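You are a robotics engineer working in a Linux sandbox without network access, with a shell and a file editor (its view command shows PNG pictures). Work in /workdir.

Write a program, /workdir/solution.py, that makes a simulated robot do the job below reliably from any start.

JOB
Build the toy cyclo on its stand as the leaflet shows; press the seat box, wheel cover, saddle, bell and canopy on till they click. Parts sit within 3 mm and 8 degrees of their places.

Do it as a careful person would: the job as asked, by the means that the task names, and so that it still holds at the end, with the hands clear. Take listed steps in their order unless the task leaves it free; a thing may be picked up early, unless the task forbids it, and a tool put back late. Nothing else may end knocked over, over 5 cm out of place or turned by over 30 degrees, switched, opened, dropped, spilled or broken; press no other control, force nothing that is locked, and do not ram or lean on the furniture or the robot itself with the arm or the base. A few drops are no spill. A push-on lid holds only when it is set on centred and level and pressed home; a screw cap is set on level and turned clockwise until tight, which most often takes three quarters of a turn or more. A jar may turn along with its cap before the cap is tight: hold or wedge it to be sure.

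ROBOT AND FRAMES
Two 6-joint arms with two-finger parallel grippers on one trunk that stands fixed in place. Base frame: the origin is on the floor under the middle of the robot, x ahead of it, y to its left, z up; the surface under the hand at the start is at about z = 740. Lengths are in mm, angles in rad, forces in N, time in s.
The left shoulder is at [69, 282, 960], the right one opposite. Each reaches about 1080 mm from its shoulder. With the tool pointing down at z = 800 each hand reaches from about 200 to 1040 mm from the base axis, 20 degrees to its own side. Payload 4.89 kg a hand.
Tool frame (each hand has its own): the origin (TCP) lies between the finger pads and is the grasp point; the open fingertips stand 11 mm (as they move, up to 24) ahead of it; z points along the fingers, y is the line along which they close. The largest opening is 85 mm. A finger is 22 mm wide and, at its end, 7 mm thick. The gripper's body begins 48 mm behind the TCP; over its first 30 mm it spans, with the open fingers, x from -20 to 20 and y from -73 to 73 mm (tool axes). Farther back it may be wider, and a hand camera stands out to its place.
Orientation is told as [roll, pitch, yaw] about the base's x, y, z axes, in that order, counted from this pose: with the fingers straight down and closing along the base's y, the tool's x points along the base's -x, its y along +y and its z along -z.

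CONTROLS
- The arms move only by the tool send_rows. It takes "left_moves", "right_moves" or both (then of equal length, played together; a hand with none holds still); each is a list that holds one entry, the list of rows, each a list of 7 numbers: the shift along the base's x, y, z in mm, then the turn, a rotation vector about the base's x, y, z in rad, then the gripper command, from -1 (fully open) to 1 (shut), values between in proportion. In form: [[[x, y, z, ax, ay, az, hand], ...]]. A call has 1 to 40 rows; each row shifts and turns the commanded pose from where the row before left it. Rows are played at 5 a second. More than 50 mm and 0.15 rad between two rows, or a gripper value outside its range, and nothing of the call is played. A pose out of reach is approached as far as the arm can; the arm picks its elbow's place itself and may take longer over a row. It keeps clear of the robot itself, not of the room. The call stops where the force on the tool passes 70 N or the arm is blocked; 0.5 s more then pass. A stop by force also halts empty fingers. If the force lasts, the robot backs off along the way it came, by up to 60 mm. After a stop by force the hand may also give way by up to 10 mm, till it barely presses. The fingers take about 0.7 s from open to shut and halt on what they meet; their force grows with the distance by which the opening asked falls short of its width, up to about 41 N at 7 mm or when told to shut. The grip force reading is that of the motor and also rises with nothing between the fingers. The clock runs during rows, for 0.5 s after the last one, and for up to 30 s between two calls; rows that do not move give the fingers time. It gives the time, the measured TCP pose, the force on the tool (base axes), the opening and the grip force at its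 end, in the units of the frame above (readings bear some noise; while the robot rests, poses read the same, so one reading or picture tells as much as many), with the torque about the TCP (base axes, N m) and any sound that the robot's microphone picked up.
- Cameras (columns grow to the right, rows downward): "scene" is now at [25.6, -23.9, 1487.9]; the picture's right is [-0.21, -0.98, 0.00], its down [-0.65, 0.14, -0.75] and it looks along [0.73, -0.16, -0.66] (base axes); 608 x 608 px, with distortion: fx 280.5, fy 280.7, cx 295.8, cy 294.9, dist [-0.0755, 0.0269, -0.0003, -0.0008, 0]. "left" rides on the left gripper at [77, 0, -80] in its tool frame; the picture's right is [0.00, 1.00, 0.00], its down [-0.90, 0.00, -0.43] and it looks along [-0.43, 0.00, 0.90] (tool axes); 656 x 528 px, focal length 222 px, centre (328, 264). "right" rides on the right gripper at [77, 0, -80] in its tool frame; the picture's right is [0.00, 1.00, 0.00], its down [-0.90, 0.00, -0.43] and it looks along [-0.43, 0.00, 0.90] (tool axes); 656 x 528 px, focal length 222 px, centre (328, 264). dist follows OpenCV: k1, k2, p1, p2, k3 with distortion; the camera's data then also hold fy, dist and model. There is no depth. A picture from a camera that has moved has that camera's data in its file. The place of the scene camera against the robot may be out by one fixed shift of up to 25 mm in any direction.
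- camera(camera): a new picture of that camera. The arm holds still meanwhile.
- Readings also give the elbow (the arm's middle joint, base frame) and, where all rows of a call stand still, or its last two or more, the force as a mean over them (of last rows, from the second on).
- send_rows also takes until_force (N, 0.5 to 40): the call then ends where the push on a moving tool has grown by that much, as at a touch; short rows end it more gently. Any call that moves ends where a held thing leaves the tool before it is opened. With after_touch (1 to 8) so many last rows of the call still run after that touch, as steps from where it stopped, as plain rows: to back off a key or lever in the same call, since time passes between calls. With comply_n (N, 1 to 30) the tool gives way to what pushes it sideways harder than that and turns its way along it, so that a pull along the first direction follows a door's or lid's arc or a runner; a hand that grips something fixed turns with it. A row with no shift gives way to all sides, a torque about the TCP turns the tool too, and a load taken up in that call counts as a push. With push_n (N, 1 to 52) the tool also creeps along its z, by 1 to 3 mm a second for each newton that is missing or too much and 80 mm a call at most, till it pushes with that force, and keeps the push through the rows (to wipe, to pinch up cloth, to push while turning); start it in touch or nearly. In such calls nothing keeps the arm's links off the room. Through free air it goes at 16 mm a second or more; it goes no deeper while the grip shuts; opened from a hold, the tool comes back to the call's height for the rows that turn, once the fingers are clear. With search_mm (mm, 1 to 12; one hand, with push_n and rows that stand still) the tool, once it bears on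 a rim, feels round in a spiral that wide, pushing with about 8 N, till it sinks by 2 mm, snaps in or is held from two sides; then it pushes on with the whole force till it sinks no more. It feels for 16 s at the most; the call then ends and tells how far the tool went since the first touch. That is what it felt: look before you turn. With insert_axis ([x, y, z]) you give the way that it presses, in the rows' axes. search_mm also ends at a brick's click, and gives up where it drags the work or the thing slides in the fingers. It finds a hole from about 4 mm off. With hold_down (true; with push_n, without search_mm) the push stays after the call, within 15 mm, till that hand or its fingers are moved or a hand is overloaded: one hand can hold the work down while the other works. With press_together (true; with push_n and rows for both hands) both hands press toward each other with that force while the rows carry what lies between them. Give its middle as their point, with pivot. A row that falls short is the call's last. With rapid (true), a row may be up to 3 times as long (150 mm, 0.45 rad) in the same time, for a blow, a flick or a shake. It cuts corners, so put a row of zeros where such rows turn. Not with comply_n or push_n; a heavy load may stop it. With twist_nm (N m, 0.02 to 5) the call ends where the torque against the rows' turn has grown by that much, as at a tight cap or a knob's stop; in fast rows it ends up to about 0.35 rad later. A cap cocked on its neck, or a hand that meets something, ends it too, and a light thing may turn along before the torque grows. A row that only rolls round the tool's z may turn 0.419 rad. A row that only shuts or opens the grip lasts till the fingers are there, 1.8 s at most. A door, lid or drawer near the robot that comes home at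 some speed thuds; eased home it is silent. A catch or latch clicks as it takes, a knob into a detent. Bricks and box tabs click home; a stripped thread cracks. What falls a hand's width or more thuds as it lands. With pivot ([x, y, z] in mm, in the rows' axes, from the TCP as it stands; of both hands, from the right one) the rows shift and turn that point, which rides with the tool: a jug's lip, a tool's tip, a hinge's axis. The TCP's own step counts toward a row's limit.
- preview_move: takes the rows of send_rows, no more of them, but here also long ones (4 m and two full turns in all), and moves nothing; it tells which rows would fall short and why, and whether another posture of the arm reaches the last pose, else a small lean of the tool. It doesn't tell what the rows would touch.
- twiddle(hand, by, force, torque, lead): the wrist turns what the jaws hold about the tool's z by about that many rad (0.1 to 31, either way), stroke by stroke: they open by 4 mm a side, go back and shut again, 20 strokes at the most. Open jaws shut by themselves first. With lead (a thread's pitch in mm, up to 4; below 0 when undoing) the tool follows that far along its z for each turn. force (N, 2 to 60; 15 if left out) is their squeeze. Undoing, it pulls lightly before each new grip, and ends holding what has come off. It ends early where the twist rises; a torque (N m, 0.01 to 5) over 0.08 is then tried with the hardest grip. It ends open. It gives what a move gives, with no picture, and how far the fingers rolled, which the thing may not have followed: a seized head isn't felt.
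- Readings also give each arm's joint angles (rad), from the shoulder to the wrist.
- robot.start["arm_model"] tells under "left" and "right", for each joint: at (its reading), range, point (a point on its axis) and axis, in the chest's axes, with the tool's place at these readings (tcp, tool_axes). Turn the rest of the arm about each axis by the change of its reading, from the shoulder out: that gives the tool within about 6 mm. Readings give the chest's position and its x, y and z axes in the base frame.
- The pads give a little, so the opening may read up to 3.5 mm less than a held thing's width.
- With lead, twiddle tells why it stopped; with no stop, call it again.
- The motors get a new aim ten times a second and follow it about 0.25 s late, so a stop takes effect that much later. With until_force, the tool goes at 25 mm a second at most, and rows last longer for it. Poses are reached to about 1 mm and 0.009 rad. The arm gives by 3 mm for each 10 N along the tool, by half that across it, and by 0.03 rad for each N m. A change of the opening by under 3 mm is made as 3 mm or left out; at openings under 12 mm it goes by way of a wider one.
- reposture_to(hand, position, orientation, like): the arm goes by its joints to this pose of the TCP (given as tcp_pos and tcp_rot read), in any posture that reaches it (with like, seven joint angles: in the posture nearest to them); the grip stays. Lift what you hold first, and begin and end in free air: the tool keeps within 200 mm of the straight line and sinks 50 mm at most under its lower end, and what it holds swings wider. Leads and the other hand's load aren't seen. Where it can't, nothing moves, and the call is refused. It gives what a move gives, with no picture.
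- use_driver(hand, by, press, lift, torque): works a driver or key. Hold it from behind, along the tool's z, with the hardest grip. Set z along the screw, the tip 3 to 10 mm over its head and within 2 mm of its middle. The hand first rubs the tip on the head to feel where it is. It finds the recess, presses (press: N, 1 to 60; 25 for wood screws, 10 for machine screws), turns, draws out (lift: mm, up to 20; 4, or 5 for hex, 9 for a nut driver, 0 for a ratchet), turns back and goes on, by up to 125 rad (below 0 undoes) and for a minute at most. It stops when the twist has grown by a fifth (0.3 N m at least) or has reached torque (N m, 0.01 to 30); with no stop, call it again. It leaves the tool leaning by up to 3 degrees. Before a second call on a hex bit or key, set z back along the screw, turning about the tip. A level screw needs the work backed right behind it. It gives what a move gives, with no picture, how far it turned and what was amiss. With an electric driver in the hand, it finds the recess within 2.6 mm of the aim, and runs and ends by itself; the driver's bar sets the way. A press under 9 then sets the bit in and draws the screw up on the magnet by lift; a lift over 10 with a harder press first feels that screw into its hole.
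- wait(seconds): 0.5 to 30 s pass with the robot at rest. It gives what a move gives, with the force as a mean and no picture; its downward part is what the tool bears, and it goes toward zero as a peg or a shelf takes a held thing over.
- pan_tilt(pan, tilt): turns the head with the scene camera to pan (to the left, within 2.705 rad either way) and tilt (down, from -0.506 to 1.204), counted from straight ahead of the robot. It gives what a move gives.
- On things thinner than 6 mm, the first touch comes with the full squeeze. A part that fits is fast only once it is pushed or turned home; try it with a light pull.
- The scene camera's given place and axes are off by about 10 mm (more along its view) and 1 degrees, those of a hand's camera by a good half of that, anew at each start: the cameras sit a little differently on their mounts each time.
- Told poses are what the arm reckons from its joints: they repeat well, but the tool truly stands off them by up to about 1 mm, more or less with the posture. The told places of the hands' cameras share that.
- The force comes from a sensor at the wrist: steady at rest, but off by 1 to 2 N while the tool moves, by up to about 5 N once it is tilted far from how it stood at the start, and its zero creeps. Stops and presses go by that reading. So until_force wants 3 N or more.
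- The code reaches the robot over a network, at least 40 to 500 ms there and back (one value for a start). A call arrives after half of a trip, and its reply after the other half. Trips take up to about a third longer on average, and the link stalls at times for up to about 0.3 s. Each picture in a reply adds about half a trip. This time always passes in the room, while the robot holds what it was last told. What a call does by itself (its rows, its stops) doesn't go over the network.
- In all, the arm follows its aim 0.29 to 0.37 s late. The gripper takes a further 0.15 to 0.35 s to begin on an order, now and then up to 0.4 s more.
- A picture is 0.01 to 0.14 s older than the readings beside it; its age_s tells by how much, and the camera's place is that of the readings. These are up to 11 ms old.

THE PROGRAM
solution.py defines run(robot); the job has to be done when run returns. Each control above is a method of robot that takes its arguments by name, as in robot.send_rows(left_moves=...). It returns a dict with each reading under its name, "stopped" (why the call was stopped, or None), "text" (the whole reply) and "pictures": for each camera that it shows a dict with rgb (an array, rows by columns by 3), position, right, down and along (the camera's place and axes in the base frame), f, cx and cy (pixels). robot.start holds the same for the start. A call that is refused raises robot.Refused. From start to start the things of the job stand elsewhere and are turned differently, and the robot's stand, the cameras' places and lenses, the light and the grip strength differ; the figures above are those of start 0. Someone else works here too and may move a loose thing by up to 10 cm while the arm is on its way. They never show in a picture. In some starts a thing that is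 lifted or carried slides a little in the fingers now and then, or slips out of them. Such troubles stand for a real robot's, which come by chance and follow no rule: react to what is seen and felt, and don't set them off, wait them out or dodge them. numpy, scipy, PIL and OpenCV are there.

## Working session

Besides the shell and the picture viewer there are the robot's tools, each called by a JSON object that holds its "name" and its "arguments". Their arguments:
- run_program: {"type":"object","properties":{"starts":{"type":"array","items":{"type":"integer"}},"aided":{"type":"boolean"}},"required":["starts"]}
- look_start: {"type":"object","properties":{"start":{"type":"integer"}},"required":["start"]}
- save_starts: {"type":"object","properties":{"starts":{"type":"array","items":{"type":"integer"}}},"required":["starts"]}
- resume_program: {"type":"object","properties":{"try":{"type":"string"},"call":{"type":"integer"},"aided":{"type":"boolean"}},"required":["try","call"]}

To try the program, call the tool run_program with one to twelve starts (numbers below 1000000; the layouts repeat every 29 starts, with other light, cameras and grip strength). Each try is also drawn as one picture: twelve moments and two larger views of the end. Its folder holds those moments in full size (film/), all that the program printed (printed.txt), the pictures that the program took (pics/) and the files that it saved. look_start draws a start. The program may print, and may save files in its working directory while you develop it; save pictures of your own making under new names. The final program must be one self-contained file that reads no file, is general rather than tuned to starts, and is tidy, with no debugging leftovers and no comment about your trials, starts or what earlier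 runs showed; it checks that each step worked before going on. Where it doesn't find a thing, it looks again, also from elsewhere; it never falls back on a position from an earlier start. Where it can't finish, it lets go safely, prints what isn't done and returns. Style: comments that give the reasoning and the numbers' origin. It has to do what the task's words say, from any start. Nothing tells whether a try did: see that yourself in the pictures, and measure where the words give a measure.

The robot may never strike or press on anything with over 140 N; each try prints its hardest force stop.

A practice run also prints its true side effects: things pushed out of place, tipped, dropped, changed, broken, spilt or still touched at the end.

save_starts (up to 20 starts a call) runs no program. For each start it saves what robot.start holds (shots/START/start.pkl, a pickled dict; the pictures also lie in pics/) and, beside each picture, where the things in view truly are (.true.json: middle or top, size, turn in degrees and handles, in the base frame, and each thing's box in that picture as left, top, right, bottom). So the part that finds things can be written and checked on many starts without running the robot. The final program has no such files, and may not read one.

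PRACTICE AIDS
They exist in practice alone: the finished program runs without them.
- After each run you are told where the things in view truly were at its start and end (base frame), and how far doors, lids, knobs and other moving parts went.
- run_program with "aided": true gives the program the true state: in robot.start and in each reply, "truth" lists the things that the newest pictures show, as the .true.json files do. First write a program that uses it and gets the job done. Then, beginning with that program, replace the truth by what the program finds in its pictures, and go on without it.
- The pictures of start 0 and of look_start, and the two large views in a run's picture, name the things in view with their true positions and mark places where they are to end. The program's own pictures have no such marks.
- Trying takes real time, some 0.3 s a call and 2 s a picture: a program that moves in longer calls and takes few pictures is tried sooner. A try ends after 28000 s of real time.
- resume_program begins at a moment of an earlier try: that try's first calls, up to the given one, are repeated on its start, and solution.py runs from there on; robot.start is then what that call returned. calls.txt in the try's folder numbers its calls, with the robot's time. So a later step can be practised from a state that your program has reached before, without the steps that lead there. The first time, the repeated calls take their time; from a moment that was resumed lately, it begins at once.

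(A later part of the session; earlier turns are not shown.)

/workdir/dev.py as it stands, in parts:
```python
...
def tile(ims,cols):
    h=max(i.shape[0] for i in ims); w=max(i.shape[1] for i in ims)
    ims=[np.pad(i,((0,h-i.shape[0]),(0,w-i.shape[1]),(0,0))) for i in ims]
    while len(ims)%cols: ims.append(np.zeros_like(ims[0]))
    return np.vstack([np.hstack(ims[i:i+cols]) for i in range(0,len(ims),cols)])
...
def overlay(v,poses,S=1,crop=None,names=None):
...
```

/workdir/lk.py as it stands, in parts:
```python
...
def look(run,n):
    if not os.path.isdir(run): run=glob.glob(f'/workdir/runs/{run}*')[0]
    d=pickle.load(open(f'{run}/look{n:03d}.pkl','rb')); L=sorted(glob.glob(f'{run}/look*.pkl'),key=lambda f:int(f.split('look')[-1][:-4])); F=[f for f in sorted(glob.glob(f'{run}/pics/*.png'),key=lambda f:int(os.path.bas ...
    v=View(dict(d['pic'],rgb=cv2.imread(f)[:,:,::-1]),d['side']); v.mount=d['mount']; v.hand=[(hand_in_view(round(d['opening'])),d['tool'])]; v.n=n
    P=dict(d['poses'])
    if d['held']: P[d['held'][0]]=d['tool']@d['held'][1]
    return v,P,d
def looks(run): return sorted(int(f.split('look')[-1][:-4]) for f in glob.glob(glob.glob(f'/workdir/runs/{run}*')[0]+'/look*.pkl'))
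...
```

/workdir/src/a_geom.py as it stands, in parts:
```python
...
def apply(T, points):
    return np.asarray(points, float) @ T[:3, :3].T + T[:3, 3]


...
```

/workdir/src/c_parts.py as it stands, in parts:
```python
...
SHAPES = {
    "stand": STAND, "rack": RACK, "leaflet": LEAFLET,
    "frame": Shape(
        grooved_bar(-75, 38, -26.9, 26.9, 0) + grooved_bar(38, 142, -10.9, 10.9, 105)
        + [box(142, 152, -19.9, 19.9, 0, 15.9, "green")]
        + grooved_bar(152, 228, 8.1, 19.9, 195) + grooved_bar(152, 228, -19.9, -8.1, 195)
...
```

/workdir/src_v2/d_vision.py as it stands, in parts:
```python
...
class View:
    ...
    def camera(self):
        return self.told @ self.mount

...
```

```bash
cd /workdir && for r in 015_start32 015_start36 015_start40; do echo $r; grep -n "HEARD" runs/$r/printed.txt | head -3; n=$(grep HEARD runs/$r/printed.txt | sed -n 2p | awk '{print $2}'); awk -v n=$n '$1>=n-10 && $1<=n+2' runs/$r/track.txt; done
cat > solution.py <<'E'
def run(robot):
    def show(d):
        print(d.get('heard'), d['stopped'], d['right_tcp_pos'], d['right_contact_force'], d['left_tcp_pos'], d['left_contact_force'], [ (t['name'],t['centre'],t['tilt']) for t in d.get('truth',[]) if t['name'] in ('wheel cover','single wheel','cyclo frame')])
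        return d
    print(robot.start['text'][:1500])
    d=show(robot.send_rows(right_moves=[[[0,0,10,0,0,0,1]]*6]))
    print(d['text'][:1500])
    show(robot.send_rows(left_moves=[[[0,0,10,0,0,0,1]]*6]))
    show(robot.send_rows(right_moves=[[[0,0,10,0,0,0,-1]]*4]))
    d=robot.camera(camera='right'); print([t for t in d.get('truth',[]) if t['name'] in ('wheel cover','single wheel','cyclo frame')])
E
```

```text
015_start32
13:   HEARD 155 snap 12
17:   HEARD 195 snap 30
24:   HEARD 260 snap 22
185 left 1 0 -0.149 -0.008 -15.433 619.9 102.5 853.7 0.7 -0.6 -0.2 0.0
186 left 0 1 0.0 0.0 0.0 620.1 103.1 852.1 -6.3 6.0 26.7 0.0
187 right 0 0 0.0 0.0 0.0 620.3 -111.7 906.8 0.5 -0.5 0.1 0.0
188 right 0 0 -0.633 -0.899 -15.094 620.2 -112.7 891.4 0.3 0.7 0.0 0.0
189 right 0 0 -0.533 0.101 -12.694 620.2 -113.0 879.1 0.8 0.1 0.4 0.0
190 right 1 0 -0.533 0.401 -16.394 620.1 -112.8 867.5 0.9 0.3 2.3 0.0
191 right 0 1 0.0 0.0 0.0 620.2 -112.8 867.3 0.5 -0.7 8.7 0.0
192 right 0 1 0.0 0.0 0.0 620.3 -112.8 867.2 -0.2 -0.7 13.3 0.0
193 right 0 1 0.0 0.0 0.0 620.5 -112.8 867.1 -0.6 -1.0 15.3 0.0
194 right 0 1 0.0 0.0 0.0 620.6 -112.7 867.0 -2.4 -1.6 22.1 0.0
195 right 0 1 0.0 0.0 0.0 620.4 -113.1 866.0 -4.3 -2.6 28.5 0.0
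196 right 0 0 0.0 0.0 60.0 619.9 -113.1 913.2 0.4 0.1 -0.6 0.0
197 left 0 0 0.0 0.0 60.0 619.7 102.9 900.1 -0.4 -0.5 -0.4 0.0
015_start36
10:   HEARD 136 snap 16
12:   HEARD 169 snap 22
22:   HEARD 257 snap 22
159 left 0 0 0.25 0.701 -13.155 719.4 152.2 864.3 -0.2 -0.8 0.9 0.0
160 left 1 0 0.55 -0.599 -16.555 719.9 152.3 854.4 -0.1 -1.4 1.0 0.0
161 left 0 1 0.0 0.0 0.0 720.5 153.0 851.8 -6.4 3.7 24.7 0.0
162 right 0 0 0.0 0.0 0.0 719.7 -62.5 905.6 0.1 -0.5 -0.4 0.0
163 right 0 0 -0.055 -0.872 -13.778 719.9 -64.1 892.0 0.7 -0.8 -0.1 0.0
164 right 0 0 -0.255 0.728 -13.178 719.3 -63.6 878.8 0.6 -0.7 0.1 0.0
165 right 1 0 0.345 0.228 -15.978 719.2 -63.6 867.1 0.9 -0.7 1.1 0.0
166 right 0 1 0.0 0.0 0.0 719.6 -63.4 866.9 0.5 -1.2 6.9 0.0
167 right 0 1 0.0 0.0 0.0 719.6 -63.4 866.8 -0.4 -2.0 12.3 0.0
168 right 0 1 0.0 0.0 0.0 719.7 -63.4 866.7 -1.0 -2.2 16.4 0.0
169 right 0 1 0.0 0.0 0.0 719.5 -63.5 865.8 -2.9 -3.4 20.7 0.0
170 right 0 0 0.0 0.0 60.0 719.3 -63.6 915.2 0.6 -0.4 -1.2 0.0
171 left 0 0 0.0 0.0 60.0 719.8 151.8 899.3 -0.5 -0.7 -0.4 0.0
015_start40
9:   HEARD 138 snap 16
11:   HEARD 172 snap 30
20:   HEARD 256 snap 12
162 left 1 0 -0.193 0.029 -16.574 769.6 -48.0 853.0 0.4 0.0 1.5 0.0
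163 left 0 1 0.0 0.0 0.0 769.4 -47.4 851.4 -4.6 2.7 23.8 0.0
164 right 0 0 0.0 0.0 0.0 770.5 -263.8 906.2 -0.6 0.6 0.1 0.0
165 right 0 0 -1.053 0.815 -14.984 769.4 -262.8 891.0 -1.5 0.0 -0.1 0.0
166 right 0 0 0.047 -0.185 -12.784 769.3 -262.7 878.4 -0.8 0.0 0.1 0.0
167 right 1 0 0.147 -0.285 -16.184 769.2 -262.8 867.0 -1.4 0.5 1.4 0.0
168 right 0 1 0.0 0.0 0.0 769.0 -262.8 866.7 -1.4 -0.2 8.9 0.0
169 right 0 1 0.0 0.0 0.0 769.2 -262.7 866.7 -1.7 -0.4 11.0 0.0
170 right 0 1 0.0 0.0 0.0 769.3 -262.7 866.6 -2.8 -0.3 15.1 0.0
171 right 0 1 0.0 0.0 0.0 769.7 -262.7 866.2 -4.8 -0.6 22.8 0.0
172 right 0 1 0.0 0.0 0.0 769.5 -263.2 865.5 -7.1 -0.6 29.3 0.0
173 right 0 0 0.0 0.0 60.0 768.7 -262.9 910.9 -0.8 0.4 -0.8 0.0
174 left 0 0 0.0 0.0 60.0 768.9 -47.9 897.4 0.9 -0.6 0.0 0.0
```

{"name": "resume_program", "arguments": {"try": "015_start51", "call": 192, "aided": true}}

```text
start 51: the program ran to its end; ended at 430 s after 4 calls; force stops 0; side effects: none; picture: runs/016_start51/film.png
truly, at the start (base frame, mm): cyclo frame middle [925.0, 169.0, 753.0], turned 4.0 degrees; front wheel pair middle [965.0, 274.0, 786.0], turned -90.0 degrees; pedal crank middle [775.0, 276.0, 786.0], turned -90.0 degrees; single wheel middle [860.0, 276.0, 786.0], turned -90.0 degrees; footrest middle [648.0, -122.0, 760.0], turned 83.0 degrees; handlebar middle [810.0, -507.0, 784.0], turned -109.0 degrees; seat pad middle [743.0, -345.0, 748.0], turned -25.0 degrees; backrest middle [611.0, -198.0, 784.0], turned -1.0 degrees; seat box middle [939.0, -355.0, 759.0], turned 65.0 degrees; wheel cover middle [928.0, -212.0, 761.0], turned -95.0 degrees; saddle middle [931.0, -494.0, 753.0], turned 147.0 degrees; bell middle [985.0, -269.0, 748.0], turned 175.0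 degrees; canopy middle [934.0, 5.0, 749.0], turned 177.0 degrees
truly, at the end (base frame, mm): cyclo frame middle [820.0, -95.0, 797.0], turned -90.0 degrees; front wheel pair middle [819.0, -19.0, 795.0], turned -90.0 degrees; pedal crank middle [820.0, -123.0, 795.0], turned 90.0 degrees; single wheel middle [819.0, -214.0, 795.0], turned 90.0 degrees; footrest middle [648.0, -122.0, 760.0], turned 83.0 degrees; handlebar middle [810.0, -507.0, 784.0], turned -109.0 degrees; seat pad middle [743.0, -345.0, 748.0], turned -25.0 degrees; backrest middle [611.0, -198.0, 784.0], turned -1.0 degrees; seat box middle [820.0, -20.0, 819.0], turned -90.0 degrees; wheel cover middle [820.0, -213.0, 823.0], turned -90.0 degrees; saddle middle [931.0, -494.0, 753.0], turned 147.0 degrees; bell middle [985.0, -269.0, 748.0], turned 175.0 degrees; canopy middle [941.0, 103.0, 749.0], turned 173.0 degrees; leaflet middle [1197.0, -117.0, 873.0], turned -90.0 degrees
, -213.1, 865.8]
right_tcp_rot: [-0.003, 0.0, 0.003]
right_contact_force: [-5.5, -1.3, 29.9]
right_mean force: [-5.28, -1.43, 27.85]
right_ft_torque: [-0.05, 0.12, 0.02]
right_grip_width: 0.0
right_finger_force: 20.0
right_joint angles: [0.096, 0.826, 0.0, 1.114, 1.937, 1.574, 0.093]
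right_elbow: [369.9, -383.1, 1247.9]
right joints allow a turn about the tool's z of: [2.967, -3.142]
chest position: [-1.3, 0.2, 960.1]
chest axes: [[1.0, 0.0, 0.0016], [0.0, 1.0, -0.0002], [-0.0016, 0.0002, 1.0]]
head pan, tilt: [-0.162, 0.791]
heard: snap
pop None [819.7, -212.5, 910.0] [-0.3, 0.1, -0.1] [820.7, 2.7, 851.7] [-3.5, 3.9, 24.4] [('cyclo frame', [820.0, -95.0, 797.0], 0), ('single wheel', [819.0, -214.0, 795.0], 15), ('wheel cover', [820.0, -213.0, 823.0], 0)]
time_s: 426.4
left_tcp_pos: [820.7, 2.7, 851.7]
left_tcp_rot: [0.002, -0.004, -0.002]
left_contact_force: [-3.5, 3.9, 24.4]
left_still pressing with: 25
left_ft_torque: [0.07, 0.2, -0.06]
left_grip_width: 0.0
left_finger_force: 19.6
left_joint angles: [0.347, 1.066, 0.0, 0.691, 1.759, 1.574, 0.346]
left_elbow: [407.2, 287.1, 1166.0]
right_tcp_pos: [819.7, -212.5, 910.0]
right_tcp_rot: [-0.004, 0.004, 0.002]
right_contact_force: [-0.3, 0.1, -0.1]
right_ft_torque: [-0.02, -0.03, 0.0]
right_grip_width: 0.0
right_finger_force: 24.6
right_joint angles: [0.096, 0.787, 0.0, 1.063, 1.845, 1.573, 0.094]
right_elbow: [359.1, -384.1, 1259.9]
right joints allow a turn about the tool's z of: [2.967, -3.142]
chest position: [-0.6, -0.0, 959.9]
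chest axes: [[1.0, 0.0, 0.0007], [0.0, 1.0, -0.0001], [-0.0007, 0.0001, 1.0]]
head pan, tilt: [-0.162, 0.791]
heard: pop
None None [821.0, -212.9, 909.9] [0.0, -0.2, 0.4] [819.6, 2.5, 896.7] [-0.2, 0.1, -0.2] [('cyclo frame', [820.0, -95.0, 797.0], 0), ('single wheel', [819.0, -214.0, 795.0], 15), ('wheel cover', [820.0, -213.0, 823.0], 0)]
None None [820.6, -212.7, 949.8] [-0.2, -0.5, 0.5] [819.6, 2.5, 896.8] [-0.4, 0.0, -0.2] [('cyclo frame', [820.0, -95.0, 797.0], 0), ('single wheel', [819.0, -214.0, 795.0], 15), ('wheel cover', [820.0, -213.0, 823.0], 0)]
[{'name': 'cyclo frame', 'centre': [820.0, -95.0, 797.0], 'size': [303.0, 54.0, 26.0], 'yaw': -90.0, 'tilt': 0, 'foot_top_z': [784.0, 810.0]}, {'name': 'single wheel', 'centre': [819.0, -214.0, 795.0], 'size': [80.0, 40.0, 80.0], 'yaw': 90.0, 'tilt': 15, 'foot_top_z': [746.0, 844.0]}, {'name': 'wheel cover', 'centre': [820.0, -213.0, 823.0], 'size': [94.0, 47.0, 43.0], 'yaw': -90.0, 'tilt': 0, 'foot_top_z': [801.0, 844.0]}]
```

```bash
cd /workdir && cat > solution.py <<'E'
def run(robot):
    def show(d):
        print(d.get('heard'), d['stopped'], d['right_tcp_pos'], d['right_contact_force'], d['right_ft_torque'], d['left_contact_force'], [ (t['centre'],t['foot_top_z']) for t in d.get('truth',[]) if t['name'] in ('wheel cover',)])
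        return d
    for k in range(18):
        show(robot.send_rows(right_moves=[[[0,0,1,0,0,0,1]]]))
    d=show(robot.send_rows(right_moves=[[[0,0,10,0,0,0,1]]*4]))
    show(robot.send_rows(left_moves=[[[0,0,10,0,0,0,1]]*6]))
E
```

```text
(no output)
```

{"name": "resume_program", "arguments": {"try": "015_start51", "call": 192, "aided": true}}

```text
start 51: the program ran to its end; ended at 444 s after 20 calls; force stops 0; side effects: none; picture: runs/017_start51/film.png
truly, at the start (base frame, mm): cyclo frame middle [925.0, 169.0, 753.0], turned 4.0 degrees; front wheel pair middle [965.0, 274.0, 786.0], turned -90.0 degrees; pedal crank middle [775.0, 276.0, 786.0], turned -90.0 degrees; single wheel middle [860.0, 276.0, 786.0], turned -90.0 degrees; footrest middle [648.0, -122.0, 760.0], turned 83.0 degrees; handlebar middle [810.0, -507.0, 784.0], turned -109.0 degrees; seat pad middle [743.0, -345.0, 748.0], turned -25.0 degrees; backrest middle [611.0, -198.0, 784.0], turned -1.0 degrees; seat box middle [939.0, -355.0, 759.0], turned 65.0 degrees; wheel cover middle [928.0, -212.0, 761.0], turned -95.0 degrees; saddle middle [931.0, -494.0, 753.0], turned 147.0 degrees; bell middle [985.0, -269.0, 748.0], turned 175.0 degrees; canopy middle [934.0, 5.0, 749.0], turned 177.0 degrees
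truly, at the end (base frame, mm): cyclo frame middle [820.0, -95.0, 797.0], turned -90.0 degrees; front wheel pair middle [820.0, -19.0, 795.0], turned -90.0 degrees; pedal crank middle [820.0, -123.0, 795.0], turned 90.0 degrees; single wheel middle [819.0, -214.0, 795.0], turned 90.0 degrees; footrest middle [648.0, -122.0, 760.0], turned 83.0 degrees; handlebar middle [810.0, -507.0, 784.0], turned -109.0 degrees; seat pad middle [743.0, -345.0, 748.0], turned -25.0 degrees; backrest middle [611.0, -198.0, 784.0], turned -1.0 degrees; seat box middle [820.0, -21.0, 819.0], turned -90.0 degrees; wheel cover middle [821.0, -213.0, 823.0], turned -90.0 degrees; saddle middle [931.0, -494.0, 753.0], turned 147.0 degrees; bell middle [985.0, -269.0, 748.0], turned 175.0 degrees; canopy middle [941.0, 103.0, 749.0], turned 173.0 degrees; leaflet middle [1197.0, -117.0, 873.0], turned -90.0 degrees

None None [820.5, -213.1, 865.8] [-4.0, -0.9, 25.7] [-0.07, 0.14, 0.03] [-1.4, 3.1, 23.5] [([820.0, -213.0, 821.0], [800.0, 843.0])]
None None [820.6, -213.1, 865.8] [-3.7, -0.9, 24.1] [-0.06, 0.11, 0.04] [-1.3, 3.2, 23.5] [([820.0, -213.0, 821.0], [800.0, 843.0])]
None None [820.6, -213.1, 865.8] [-3.2, -0.6, 22.1] [-0.09, 0.1, 0.03] [-1.5, 3.3, 23.5] [([820.0, -213.0, 821.0], [800.0, 843.0])]
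None None [820.7, -213.1, 865.8] [-3.0, -0.3, 20.3] [-0.11, 0.06, 0.04] [-1.8, 3.3, 23.7] [([820.0, -213.0, 821.0], [800.0, 843.0])]
None None [820.7, -213.1, 865.9] [-2.2, -0.3, 18.5] [-0.09, 0.11, 0.04] [-1.9, 3.3, 23.7] [([820.0, -213.0, 821.0], [800.0, 843.0])]
None None [820.7, -213.1, 865.9] [-2.2, -0.4, 16.3] [-0.07, 0.04, 0.04] [-2.1, 3.3, 23.7] [([820.0, -213.0, 821.0], [800.0, 843.0])]
None None [820.7, -213.1, 865.9] [-1.6, -0.2, 14.6] [-0.1, 0.02, 0.05] [-2.0, 3.5, 24.0] [([820.0, -213.0, 821.0], [800.0, 843.0])]
None None [820.7, -213.1, 865.9] [-1.3, 0.0, 12.9] [-0.1, -0.01, 0.05] [-2.2, 3.6, 23.9] [([820.0, -213.0, 821.0], [800.0, 843.0])]
None None [820.7, -213.1, 865.9] [-0.9, 0.0, 11.0] [-0.08, -0.04, 0.04] [-2.4, 3.6, 24.2] [([820.0, -213.0, 821.0], [800.0, 843.0])]
None None [820.8, -213.1, 865.9] [-0.4, 0.1, 9.1] [-0.07, -0.06, 0.02] [-2.6, 3.5, 24.2] [([820.0, -213.0, 821.0], [800.0, 843.0])]
None None [820.7, -213.1, 865.9] [0.2, 0.3, 7.2] [-0.08, -0.04, 0.03] [-2.6, 3.8, 24.3] [([820.0, -213.0, 821.0], [800.0, 843.0])]
None None [820.7, -213.2, 865.9] [0.4, 0.1, 5.3] [-0.05, -0.1, 0.02] [-2.9, 3.6, 24.2] [([820.0, -213.0, 821.0], [800.0, 843.0])]
None None [820.7, -213.2, 866.0] [1.0, 0.5, 3.8] [-0.04, -0.12, 0.01] [-1.5, 2.0, 25.7] [([820.0, -213.0, 821.0], [800.0, 843.0])]
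pop None [819.9, -213.1, 867.2] [-0.1, -0.7, 4.1] [0.08, 0.01, 0.0] [-1.5, 2.0, 25.5] [([821.0, -213.0, 822.0], [801.0, 844.0])]
None None [820.1, -213.1, 867.3] [-0.7, -0.5, 2.3] [0.09, 0.02, 0.01] [-1.7, 2.0, 25.8] [([821.0, -213.0, 823.0], [801.0, 844.0])]
None None [819.8, -212.1, 867.7] [0.6, -0.9, 0.5] [0.14, 0.06, 0.01] [-2.1, 2.1, 25.8] [([821.0, -213.0, 823.0], [801.0, 844.0])]
None None [820.3, -212.0, 868.5] [0.1, -0.1, 0.7] [0.03, 0.01, 0.01] [-1.9, 2.0, 25.7] [([821.0, -213.0, 823.0], [801.0, 844.0])]
None None [820.0, -212.2, 907.9] [0.1, 0.0, -0.3] [0.01, 0.01, 0.0] [-1.7, 1.7, 25.4] [([821.0, -213.0, 823.0], [801.0, 844.0])]
None None [820.8, -212.6, 907.9] [-0.4, -0.5, 0.2] [0.09, -0.07, 0.0] [-0.2, -0.2, -0.2] [([821.0, -213.0, 823.0], [801.0, 844.0])]
```

```bash
cd /workdir && cat > solution.py <<'E'
import numpy as np
def run(robot):
    def show(d):
        print(d.get('heard'), d['stopped'] and 'stop', d['right_tcp_pos'], d['right_contact_force'], d['right_ft_torque'], d['left_contact_force'], [ (t['centre'],t['foot_top_z']) for t in d.get('truth',[]) if t['name'] in ('wheel cover','single wheel')])
        return d
    def go(v,n=1,**o): return show(robot.send_rows(right_moves=[[[v[0]/n,v[1]/n,v[2]/n,0,0,0,1]]*n],**o))
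    d=go((0,0,22),4)
    for variant in range(4):
        print('variant',variant)
        p=np.array(d['right_tcp_pos'])
        d=go(np.array((819.7,-212.8,863))-p,8,until_force=3)
        for f in (8,12,16,22,30,40):
            if variant==0: d=go((0,0,0),4,push_n=f)
            elif variant==1: 
                F=d['right_contact_force']; d=go((0.15*F[0]-0.3,0.15*F[1],0),4,push_n=f)
            elif variant==2: d=go((0,0,0),4,push_n=f,comply_n=1.5)
            else: d=go((0,0,0),4,push_n=f)
            if d.get('heard') and variant<3: break
        d=go((0,0,25 if variant<3 else 30),5)
        if not d.get('heard'): break
    show(robot.send_rows(left_moves=[[[0,0,10,0,0,0,1]]*6]))
E
```

```text
(no output)
```

{"name": "resume_program", "arguments": {"try": "015_start51", "call": 192, "aided": true}}

```text
start 51: the program ran to its end; ended at 473 s after 30 calls; force stops 0; side effects: none; picture: runs/018_start51/film.png
truly, at the start (base frame, mm): cyclo frame middle [925.0, 169.0, 753.0], turned 4.0 degrees; front wheel pair middle [965.0, 274.0, 786.0], turned -90.0 degrees; pedal crank middle [775.0, 276.0, 786.0], turned -90.0 degrees; single wheel middle [860.0, 276.0, 786.0], turned -90.0 degrees; footrest middle [648.0, -122.0, 760.0], turned 83.0 degrees; handlebar middle [810.0, -507.0, 784.0], turned -109.0 degrees; seat pad middle [743.0, -345.0, 748.0], turned -25.0 degrees; backrest middle [611.0, -198.0, 784.0], turned -1.0 degrees; seat box middle [939.0, -355.0, 759.0], turned 65.0 degrees; wheel cover middle [928.0, -212.0, 761.0], turned -95.0 degrees; saddle middle [931.0, -494.0, 753.0], turned 147.0 degrees; bell middle [985.0, -269.0, 748.0], turned 175.0 degrees; canopy middle [934.0, 5.0, 749.0], turned 177.0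 degrees
truly, at the end (base frame, mm): cyclo frame middle [820.0, -95.0, 797.0], turned -90.0 degrees; front wheel pair middle [820.0, -19.0, 795.0], turned -90.0 degrees; pedal crank middle [821.0, -123.0, 795.0], turned 90.0 degrees; single wheel middle [820.0, -214.0, 795.0], turned 90.0 degrees; footrest middle [648.0, -122.0, 760.0], turned 83.0 degrees; handlebar middle [810.0, -507.0, 784.0], turned -109.0 degrees; seat pad middle [743.0, -345.0, 748.0], turned -25.0 degrees; backrest middle [611.0, -198.0, 784.0], turned -1.0 degrees; seat box middle [820.0, -20.0, 819.0], turned -90.0 degrees; wheel cover middle [821.0, -213.0, 821.0], turned -90.0 degrees; saddle middle [931.0, -494.0, 753.0], turned 147.0 degrees; bell middle [985.0, -269.0, 748.0], turned 175.0 degrees; canopy middle [941.0, 103.0, 749.0], turned 173.0 degrees; leaflet middle [1197.0, -117.0, 873.0], turned -90.0 degrees
46.0, 844.0]), ([821.0, -213.0, 823.0], [801.0, 844.0])]
None None [819.6, -212.7, 867.1] [0.0, 0.3, 7.3] [-0.04, -0.05, 0.03] [-1.0, 1.9, 25.4] [([819.0, -214.0, 795.0], [746.0, 844.0]), ([821.0, -213.0, 822.0], [801.0, 844.0])]
None None [819.7, -212.7, 866.9] [-0.9, -0.1, 13.1] [-0.04, -0.03, 0.03] [-0.7, 1.7, 25.1] [([819.0, -214.0, 795.0], [746.0, 844.0]), ([821.0, -213.0, 822.0], [801.0, 844.0])]
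None None [819.8, -212.6, 866.9] [-1.7, -0.3, 15.3] [-0.04, -0.04, 0.02] [-0.4, 1.5, 25.1] [([819.0, -214.0, 795.0], [746.0, 844.0]), ([821.0, -213.0, 822.0], [801.0, 844.0])]
snap None [819.3, -212.8, 866.0] [0.5, 1.0, 20.7] [0.01, 0.05, 0.02] [-0.1, 1.5, 24.7] [([819.0, -214.0, 795.0], [745.0, 844.0]), ([820.0, -213.0, 822.0], [800.0, 843.0])]
pop None [819.0, -212.8, 881.2] [-0.2, 0.8, -0.2] [-0.1, -0.05, 0.0] [-1.5, 2.0, 26.0] [([819.0, -214.0, 795.0], [746.0, 844.0]), ([821.0, -213.0, 823.0], [801.0, 844.0])]
variant 3
None stop [819.0, -213.4, 867.1] [0.2, -0.2, 2.4] [0.02, -0.08, 0.03] [-1.4, 1.9, 25.8] [([819.0, -214.0, 795.0], [746.0, 844.0]), ([820.0, -213.0, 823.0], [801.0, 844.0])]
None None [819.0, -213.3, 866.8] [0.1, -0.4, 7.5] [0.02, -0.07, 0.05] [-1.2, 1.9, 25.4] [([819.0, -214.0, 795.0], [746.0, 844.0]), ([820.0, -213.0, 822.0], [801.0, 844.0])]
None None [819.1, -213.2, 866.7] [-1.2, -0.7, 13.1] [-0.01, -0.1, 0.06] [-0.5, 1.5, 25.0] [([819.0, -214.0, 795.0], [746.0, 844.0]), ([820.0, -213.0, 822.0], [801.0, 844.0])]
None None [819.3, -213.2, 866.6] [-1.5, -1.0, 16.9] [-0.01, -0.01, 0.05] [-0.2, 1.5, 25.0] [([819.0, -214.0, 795.0], [746.0, 844.0]), ([821.0, -213.0, 822.0], [801.0, 844.0])]
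None None [819.5, -213.3, 866.7] [-3.1, -0.9, 22.4] [-0.02, 0.05, 0.08] [0.2, 1.4, 25.0] [([819.0, -214.0, 795.0], [746.0, 844.0]), ([821.0, -213.0, 822.0], [801.0, 844.0])]
snap None [819.3, -213.5, 865.9] [-5.4, -1.6, 29.9] [-0.01, 0.11, 0.06] [0.8, 0.9, 24.3] [([819.0, -214.0, 795.0], [745.0, 844.0]), ([821.0, -213.0, 821.0], [800.0, 843.0])]
None None [819.4, -213.4, 865.8] [-7.6, -2.1, 40.8] [-0.03, 0.27, 0.09] [1.8, 0.9, 23.8] [([820.0, -214.0, 795.0], [745.0, 844.0]), ([821.0, -213.0, 821.0], [800.0, 843.0])]
None None [819.2, -213.4, 874.6] [0.1, 0.2, 0.3] [0.01, -0.02, 0.02] [-1.9, 1.9, 25.7] [([820.0, -214.0, 795.0], [746.0, 844.0]), ([821.0, -213.0, 821.0], [800.0, 843.0])]
None None [819.5, -213.4, 874.3] [-0.6, -0.1, 0.1] [0.06, -0.11, 0.01] [0.1, 0.1, -0.6] [([820.0, -214.0, 795.0], [746.0, 844.0]), ([821.0, -213.0, 821.0], [800.0, 843.0])]
```

```bash
cd /workdir && cut -c1-190 runs/018_start51/printed.txt
```

```text
pop None [820.1, -212.9, 872.3] [-0.3, -0.1, 0.2] [0.03, -0.06, 0.0] [-3.2, 3.8, 24.2] [([819.0, -214.0, 795.0], [746.0, 844.0]), ([820.0, -213.0, 823.0], [801.0, 844.0])]
variant 0
None stop [820.3, -213.0, 867.2] [0.2, -0.4, 1.5] [0.06, -0.04, 0.03] [-3.1, 3.9, 24.9] [([819.0, -214.0, 795.0], [746.0, 844.0]), ([820.0, -213.0, 823.0], [801.0, 844.0])]
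None None [820.3, -212.8, 866.9] [-0.3, -1.0, 8.2] [0.1, -0.08, 0.02] [-2.6, 3.6, 24.2] [([819.0, -214.0, 795.0], [746.0, 844.0]), ([820.0, -213.0, 822.0], [801.0, 844.0])]
None None [820.3, -212.7, 866.8] [-0.7, -1.1, 12.3] [0.07, -0.03, 0.02] [-2.2, 3.3, 24.2] [([819.0, -214.0, 795.0], [746.0, 844.0]), ([820.0, -213.0, 822.0], [801.0, 844.0])]
None None [820.5, -212.7, 866.7] [-1.3, -1.2, 16.0] [0.04, 0.04, 0.03] [-1.7, 3.4, 23.7] [([819.0, -214.0, 795.0], [746.0, 844.0]), ([820.0, -213.0, 822.0], [801.0, 844.0])]
None None [820.7, -212.7, 866.7] [-2.7, -1.4, 21.5] [0.04, 0.12, 0.02] [-1.4, 3.2, 23.7] [([819.0, -214.0, 795.0], [746.0, 844.0]), ([821.0, -213.0, 822.0], [801.0, 844.0])]
snap None [820.7, -213.1, 866.0] [-5.0, -2.0, 29.5] [0.04, 0.17, 0.01] [-0.6, 2.9, 23.4] [([819.0, -214.0, 795.0], [745.0, 844.0]), ([820.0, -213.0, 821.0], [800.0, 843.0])]
pop None [820.0, -213.3, 875.3] [0.3, 0.0, 0.3] [0.01, 0.0, 0.0] [-1.9, 1.8, 25.6] [([819.0, -214.0, 795.0], [746.0, 844.0]), ([821.0, -213.0, 823.0], [801.0, 844.0])]
variant 1
None stop [819.8, -212.2, 867.3] [-0.1, -0.2, 2.0] [-0.01, -0.09, 0.05] [-1.9, 2.0, 25.7] [([819.0, -214.0, 795.0], [746.0, 844.0]), ([820.0, -213.0, 823.0], [801.0, 844.0])]
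None None [820.0, -212.2, 867.1] [0.0, -0.2, 7.3] [-0.02, -0.08, 0.03] [-1.3, 1.7, 25.5] [([819.0, -214.0, 795.0], [746.0, 844.0]), ([820.0, -213.0, 822.0], [801.0, 844.0])]
None None [820.0, -212.1, 867.0] [-0.8, -0.3, 11.2] [-0.05, -0.08, 0.03] [-1.0, 1.7, 25.3] [([819.0, -214.0, 795.0], [746.0, 844.0]), ([820.0, -213.0, 822.0], [801.0, 844.0])]
None None [819.8, -212.1, 866.9] [0.7, -0.5, 14.7] [-0.06, -0.11, 0.04] [-1.0, 1.7, 25.0] [([819.0, -214.0, 795.0], [746.0, 844.0]), ([820.0, -213.0, 822.0], [801.0, 844.0])]
None None [819.8, -211.9, 866.5] [-0.1, -0.7, 21.3] [-0.08, -0.04, 0.04] [-0.4, 1.4, 24.9] [([819.0, -214.0, 795.0], [746.0, 844.0]), ([820.0, -213.0, 822.0], [801.0, 844.0])]
snap None [819.8, -212.4, 866.1] [-1.4, -1.6, 29.0] [-0.05, 0.1, 0.01] [0.3, 1.2, 24.7] [([819.0, -214.0, 795.0], [745.0, 844.0]), ([820.0, -213.0, 821.0], [800.0, 843.0])]
pop None [818.1, -212.4, 874.5] [0.0, -0.7, 1.0] [0.11, -0.02, 0.02] [-1.7, 1.9, 25.4] [([819.0, -214.0, 795.0], [746.0, 844.0]), ([821.0, -213.0, 823.0], [801.0, 844.0])]
variant 2
None stop [819.8, -212.7, 867.3] [-0.4, 0.5, 2.4] [-0.03, -0.05, 0.03] [-1.6, 2.0, 25.6] [([819.0, -214.0, 795.0], [746.0, 844.0]), ([821.0, -213.0, 823.0], [801.0, 844.0])]
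None None [819.6, -212.7, 867.1] [0.0, 0.3, 7.3] [-0.04, -0.05, 0.03] [-1.0, 1.9, 25.4] [([819.0, -214.0, 795.0], [746.0, 844.0]), ([821.0, -213.0, 822.0], [801.0, 844.0])]
None None [819.7, -212.7, 866.9] [-0.9, -0.1, 13.1] [-0.04, -0.03, 0.03] [-0.7, 1.7, 25.1] [([819.0, -214.0, 795.0], [746.0, 844.0]), ([821.0, -213.0, 822.0], [801.0, 844.0])]
None None [819.8, -212.6, 866.9] [-1.7, -0.3, 15.3] [-0.04, -0.04, 0.02] [-0.4, 1.5, 25.1] [([819.0, -214.0, 795.0], [746.0, 844.0]), ([821.0, -213.0, 822.0], [801.0, 844.0])]
snap None [819.3, -212.8, 866.0] [0.5, 1.0, 20.7] [0.01, 0.05, 0.02] [-0.1, 1.5, 24.7] [([819.0, -214.0, 795.0], [745.0, 844.0]), ([820.0, -213.0, 822.0], [800.0, 843.0])]
pop None [819.0, -212.8, 881.2] [-0.2, 0.8, -0.2] [-0.1, -0.05, 0.0] [-1.5, 2.0, 26.0] [([819.0, -214.0, 795.0], [746.0, 844.0]), ([821.0, -213.0, 823.0], [801.0, 844.0])]
variant 3
None stop [819.0, -213.4, 867.1] [0.2, -0.2, 2.4] [0.02, -0.08, 0.03] [-1.4, 1.9, 25.8] [([819.0, -214.0, 795.0], [746.0, 844.0]), ([820.0, -213.0, 823.0], [801.0, 844.0])]
None None [819.0, -213.3, 866.8] [0.1, -0.4, 7.5] [0.02, -0.07, 0.05] [-1.2, 1.9, 25.4] [([819.0, -214.0, 795.0], [746.0, 844.0]), ([820.0, -213.0, 822.0], [801.0, 844.0])]
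None None [819.1, -213.2, 866.7] [-1.2, -0.7, 13.1] [-0.01, -0.1, 0.06] [-0.5, 1.5, 25.0] [([819.0, -214.0, 795.0], [746.0, 844.0]), ([820.0, -213.0, 822.0], [801.0, 844.0])]
None None [819.3, -213.2, 866.6] [-1.5, -1.0, 16.9] [-0.01, -0.01, 0.05] [-0.2, 1.5, 25.0] [([819.0, -214.0, 795.0], [746.0, 844.0]), ([821.0, -213.0, 822.0], [801.0, 844.0])]
None None [819.5, -213.3, 866.7] [-3.1, -0.9, 22.4] [-0.02, 0.05, 0.08] [0.2, 1.4, 25.0] [([819.0, -214.0, 795.0], [746.0, 844.0]), ([821.0, -213.0, 822.0], [801.0, 844.0])]
snap None [819.3, -213.5, 865.9] [-5.4, -1.6, 29.9] [-0.01, 0.11, 0.06] [0.8, 0.9, 24.3] [([819.0, -214.0, 795.0], [745.0, 844.0]), ([821.0, -213.0, 821.0], [800.0, 843.0])]
None None [819.4, -213.4, 865.8] [-7.6, -2.1, 40.8] [-0.03, 0.27, 0.09] [1.8, 0.9, 23.8] [([820.0, -214.0, 795.0], [745.0, 844.0]), ([821.0, -213.0, 821.0], [800.0, 843.0])]
None None [819.2, -213.4, 874.6] [0.1, 0.2, 0.3] [0.01, -0.02, 0.02] [-1.9, 1.9, 25.7] [([820.0, -214.0, 795.0], [746.0, 844.0]), ([821.0, -213.0, 821.0], [800.0, 843.0])]
None None [819.5, -213.4, 874.3] [-0.6, -0.1, 0.1] [0.06, -0.11, 0.01] [0.1, 0.1, -0.6] [([820.0, -214.0, 795.0], [746.0, 844.0]), ([821.0, -213.0, 821.0], [800.0, 843.0])]
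```

```bash
cd /workdir && sed -n 25,50p runs/015_start32/printed.txt | cut -c1-220; awk '$1>=304 && $1<=326' runs/015_start32/track.txt; python3 -c "
from lk import *
print([n for n in looks('015_start32') if 300<n<330])"; rm -f v/a.png; P=bell N=3 python3 lk.py 015_start32 307 310 314 317 319 324
```

```text
[261] seat pad: right FINAL w=49.6 open 70/64 tilt 0/0 cost 1.5 at [ 912. -357.] (1.1s)
[281] handlebar: right FINAL w=19.8 open 40/40 tilt 0/0 cost 2.1 at [ 667. -397.] (1.8s)
[302] bell: right FINAL w=17.9 open 38/38 tilt 0/0 cost 1.6 at [ 828. -289.] (4.3s)
   [314] grip [-0.22  0.01 -0.09] [-0.01 -0.1  -0.  ] shift [-0.39 -0.58  0.39] sup 0.15/-7 0.16/-8 0.24/-5 0.23/-6 0.20/-5 0.24/-5 of 27
   [316] touch 5 N at [0.76 0.52 0.18]
   [317] SLID [ 4.87  0.82 10.9 ] [-0.35  2.7   0.04] shift [-0.51 -0.69  0.61] sup 0.13/-8 0.14/-8 0.18/-7 0.45/2 0.09/-9 0.09/-11 of 31
   [319] grip [ 0.12 -0.93  0.07] [ 0.41  0.03 -0.07] shift [-0.25 -0.78  0.52] sup 0.37/-1 0.45/2 0.47/3 0.19/-10 0.26/-6 0.26/-6 of 40
   HEARD 322 thud 
   [324] seat bell [ 1.06 -2.7  -2.35] [ 1.01  0.12 -0.12] sup 0.37/41
bell: the bell isn't felt at its height
bell: the bell isn't felt at its height
bell: the bell isn't felt at its height
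bell: the bell isn't felt at its height
bell: the bell isn't felt at its height
bell: the bell isn't felt at its height
bell: the bell isn't felt at its height
bell: the bell isn't felt at its height
bell: the bell isn't felt at its height
bell: the bell isn't felt at its height
bell: the bell isn't felt at its height
bell: the bell isn't felt at its height
bell: the bell isn't felt at its height
bell: the bell isn't felt at its height
bell: the bell isn't felt at its height
gave up on the bell
Not done: bell, backrest, canopy.
304 right 0 0 0.0 0.0 0.0 827.6 -288.8 837.1 1.3 1.4 0.5 36.9
306 right 0 0 0.581 -0.032 -20.361 827.8 -288.7 817.1 0.4 0.1 0.9 36.9
307 right 0 0 0.379 -0.128 -50.361 828.0 -288.9 766.3 1.1 0.2 0.2 36.9
309 right 0 0 0.0 0.0 0.0 828.0 -288.9 766.4 1.3 0.0 0.5 17.2
310 right 0 0 0.0 0.0 16.0 828.0 -288.8 782.2 0.7 0.2 -0.4 17.2
311 right 0 0 -60.316 132.523 167.076 767.7 -156.5 948.6 0.5 -0.1 -0.3 17.2
312 right 0 0 -125.85 157.058 -0.652 642.3 0.8 948.2 1.2 -0.5 0.0 17.7
313 right 0 0 -22.164 19.632 -20.309 620.1 21.1 928.0 1.1 0.7 0.3 17.7
315 right 0 0 -0.734 -1.477 0.618 618.8 19.0 928.8 0.8 -0.1 0.5 17.7
316 right 1 0 0.566 0.623 -9.182 620.2 20.1 919.8 1.2 0.4 1.4 17.7
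318 right 0 0 -2.121 2.743 11.141 618.0 21.9 930.8 0.8 0.1 -0.2 17.7
320 right 0 0 -0.333 0.529 0.121 617.9 23.3 930.8 0.7 0.4 -0.5 17.7
321 right 0 0 -0.233 -0.871 -12.079 618.0 22.3 920.1 0.6 0.6 2.5 17.7
322 right 0 0 0.0 0.0 0.0 617.4 22.2 919.2 0.6 -0.1 0.3 38.5
323 right 0 0 -0.181 -0.105 70.0 617.6 22.2 988.8 0.6 0.2 0.1 38.5
325 right 0 0 0.0 0.0 0.0 617.5 22.1 989.7 0.9 0.3 -0.5 0.0
326 right 0 0 2.153 -1.664 -44.18 618.6 20.6 945.1 0.7 -0.2 0.3 0.0
[302, 305, 308, 314, 317, 319, 324]Traceback (most recent call last):
  File "/workdir/lk.py", line 22, in <module>
    v,P,d=look(sys.argv[1],n)
          ~~~~^^^^^^^^^^^^^^^
  File "/workdir/lk.py", line 5, in look
    d=pickle.load(open(f'{run}/look{n:03d}.pkl','rb')); L=sorted(glob.glob(f'{run}/look*.pkl'),key=lambda f:int(f.split('look')[-1][:-4])); F=[f for f in sorted(glob.glob(f'{run}/pics/*.png'),key=lambda f:int(os.path.basename(f).split('_')[0])) if '/000_' not in f and 'scene' not in f]; f=F[len(F)-len(L)+L.index(f'{run}/look{n:03d}.pkl')]
                  ~~~~^^^^^^^^^^^^^^^^^^^^^^^^^^^^^^^
FileNotFoundError: [Errno 2] No such file or directory: '/workdir/runs/015_start32/look307.pkl'
```

```bash
cd /workdir && rm -f v/a.png; cat > t14.py <<'E'
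from lk import *
ims=[]
for n in (305,308,314,317,319,324):
    v,P,d=look('015_start32',n); print(n,d['truth'].get('bell',{}).get('centre'), apply(P['bell'],SHAPES['bell'].middle).round(1))
    im=overlay(v,P if 0 else {},3,(328-75,250,328+75,400)).copy(); cv2.putText(im,str(n),(5,20),0,0.7,(0,255,0),2); ims.append(im)
cv2.imwrite('v/a.png',tile(ims,3))
E
python3 t14.py
```

```text
305 [828.0, -289.0, 748.0] [ 827.5 -288.5  748.4]
308 [828.0, -289.0, 748.0] [ 828.2 -288.8  748.4]
314 [624.0, 14.0, 905.0] [620.1  21.  910. ]
317 [624.0, 13.0, 897.0] [620.   20.3 901.9]
319 [622.0, 16.0, 907.0] [619.2  18.7 901.8]
324 [628.0, 87.0, 761.0] [619.7  20.4 888.3]
```

View /workdir/v/a.png

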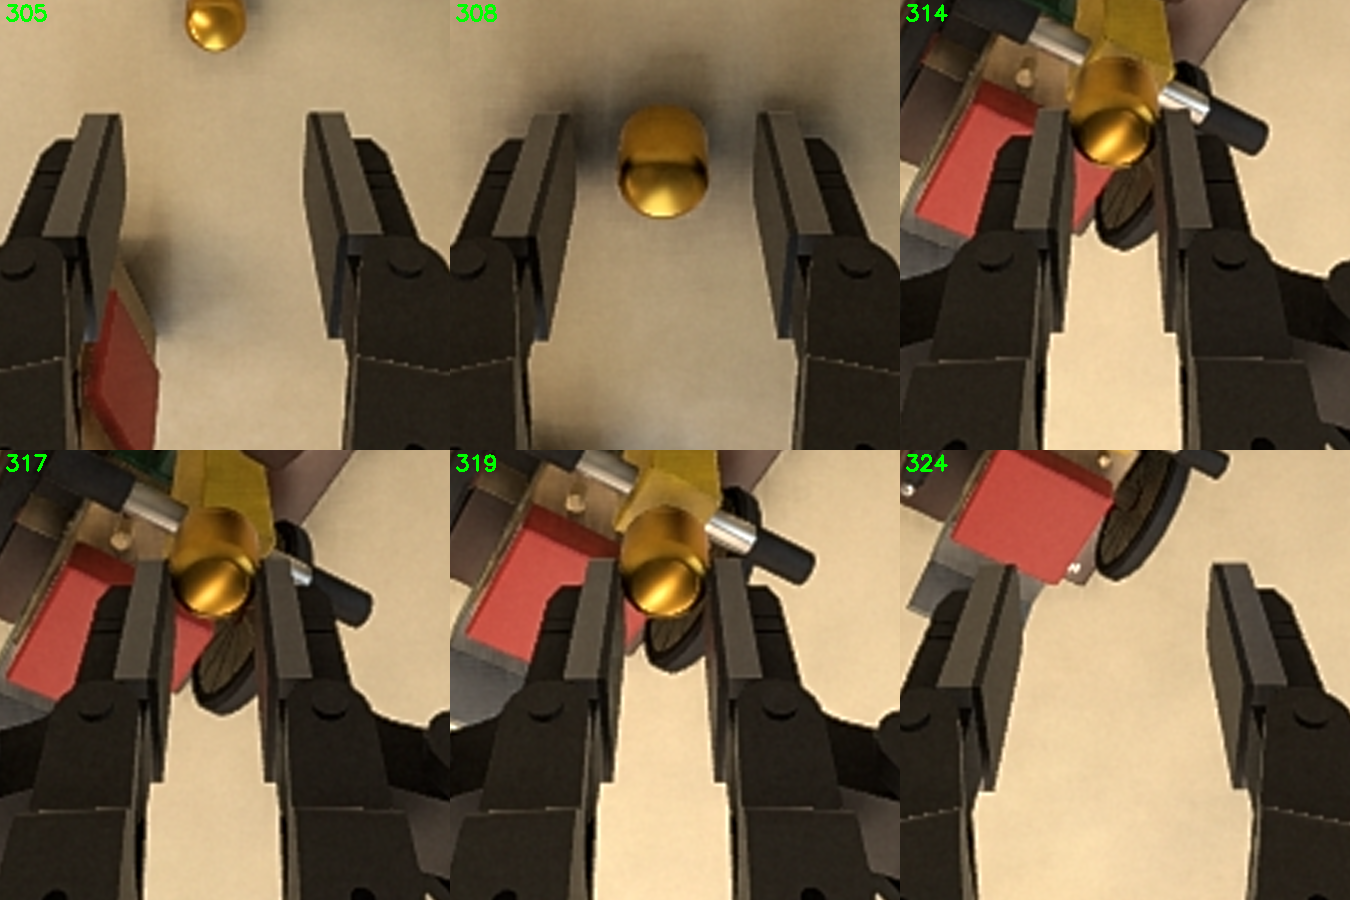

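```bash
cd /workdir && cp -r src src_v3 && cat dev.py && cat t12.py | head -50; for r in runs/01[1-5]*; do echo $r $(ls $r/look*.pkl 2>/dev/null | wc -l); done
```

```text
import pickle,glob,json,sys,os,time
for _f in sorted(glob.glob('/workdir/src/[a-y]_*.py')): exec(compile(open(_f).read(),_f,'exec'))
np.set_printoptions(precision=2,suppress=True,linewidth=170)
def loadview(f):
    d=pickle.load(open(f,'rb')); side,p=list(d['pictures'].items())[0]
    v=View(p,side); v.d=d; v.name=os.path.basename(f)[:-4]; return v
def tile(ims,cols):
    h=max(i.shape[0] for i in ims); w=max(i.shape[1] for i in ims)
    ims=[np.pad(i,((0,h-i.shape[0]),(0,w-i.shape[1]),(0,0))) for i in ims]
    while len(ims)%cols: ims.append(np.zeros_like(ims[0]))
    return np.vstack([np.hstack(ims[i:i+cols]) for i in range(0,len(ims),cols)])
def yawpose(x,y,z,deg): return pose((x,y,z),rot(Z*deg*DEG))
def survey(s):
    out,te,ts=pickle.load(open(f'/workdir/runs/008_start{s}/survey.pkl','rb'))
    views=[]
    for side,p,tool,op in out:
        v=View(p,side); v.hand=[(hand_in_view(round(op)),tool)]; views.append(v)
    return views,te
def truth_poses(te):
    P={}
    for n,t in te.items():
        n={'cyclo frame':'frame'}.get(n,n); c=np.array(t['centre']); R=rot(Z*t['yaw']*DEG)
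        if n=='leaflet':
            R=rot(Z*(t['yaw']-90)*DEG); P[n]=pose(np.r_[c[:2],740]+R@(96.5,0,0),R); continue
        if n=='saddle' and t['tilt']>45: continue
        if n in('single wheel','pedal crank','front wheel pair'): P[n]=pose(c,R@rot(-15*DEG*Y)); continue
        m=SHAPES[n].middle
        P[n]=pose(np.r_[c[:2],740]-R@(m[0],m[1],0),R)
    if 'single wheel' in P: P['rack']=yawpose(*P['single wheel'][:2,3],740,-90)
    return P
def overlay(v,poses,S=1,crop=None,names=None):
    im=cv2.resize(v.rgb[:,:,::-1].clip(0,255).astype('u1'),None,fx=S,fy=S,interpolation=cv2.INTER_CUBIC)
    for n,T in poses.items():
        if names and n not in names: continue
        pts,ac,due,cr=outline(v,SHAPES[n],T,[(SHAPES[m],U) for m,U in poses.items() if m!=n])
        for p,c in zip((v.project(apply(T,pts))+0.5)*S,cr):
            x,y=int(p[0]),int(p[1]); im[y:y+1+(S>2),x:x+1+(S>2)]=(255,255,0) if c else (255,0,255)
    if crop is not None: im=im[int(crop[1]*S):int(crop[3]*S),int(crop[0]*S):int(crop[2]*S)]
    return im
def show(T): return f"{np.round(T[:3,3],1)} {np.round(Rotation.from_matrix(T[:3,:3]).as_euler('xyz',degrees=True),1)}"
STARTS=[29,32,34,36,37,40,42,45,51,52]
# support of true and displaced poses in recorded looks
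from lk import *
import dev, collections
data=[]
for run in ('012_start32','012_start34'):
    for n in looks(run):
        v,P,d=look(run,n)
        if len(P)<16 or (run.endswith('32') and n>119) or n%3: continue
        for name in PLACES:
            if name in d['built'] or (d['held'] and d['held'][0]==name): continue
            if norm(P[name][:3,3]-v.camera[:3,3])<330 and v.inside(v.project(apply(P[name],SHAPES[name].middle)),20): data.append((v,P,name))
print(len(data))
for shades in (((0,1),),((0,1),(0.35,0.8),(0.7,0.8)),((0,1),(0.35,0.7),(0.7,0.6)),((0,1),(0.6,0.8))):
    dev.SHADES=shades; res=collections.defaultdict(list); rng=np.random.default_rng(0)
    for v,P,name in data:
        out=[]
        for k in range(2):
            a=rng.uniform(0,6.28); T=shifted(turned(P[name],k*rng.normal()*0.3*Z,P[name][:3,3]),k*rng.uniform(12,30)*np.array((np.cos(a),np.sin(a),0)))
            s=fit([v],{**P,name:T},[on_table(name,T,2.5)],(6,4,2))[1][name]; out.append(s.share if s.borders>25 else np.nan)
        res[name].append(out)
    print(shades)
    for name,r in res.items():
        r=np.array(r); print(f'  {name:18s}{len(r):3d} true',np.nanpercentile(r[:,0],(0,10,50)),'wrong',np.nanpercentile(r[:,1],(50,90,100)))
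runs/011_start32 0
runs/011_start34 0
runs/012_start32 96
runs/012_start34 117
runs/013_start34 7
runs/014_start34 10
runs/015_start32 77
runs/015_start36 98
runs/015_start40 89
runs/015_start51 134
```

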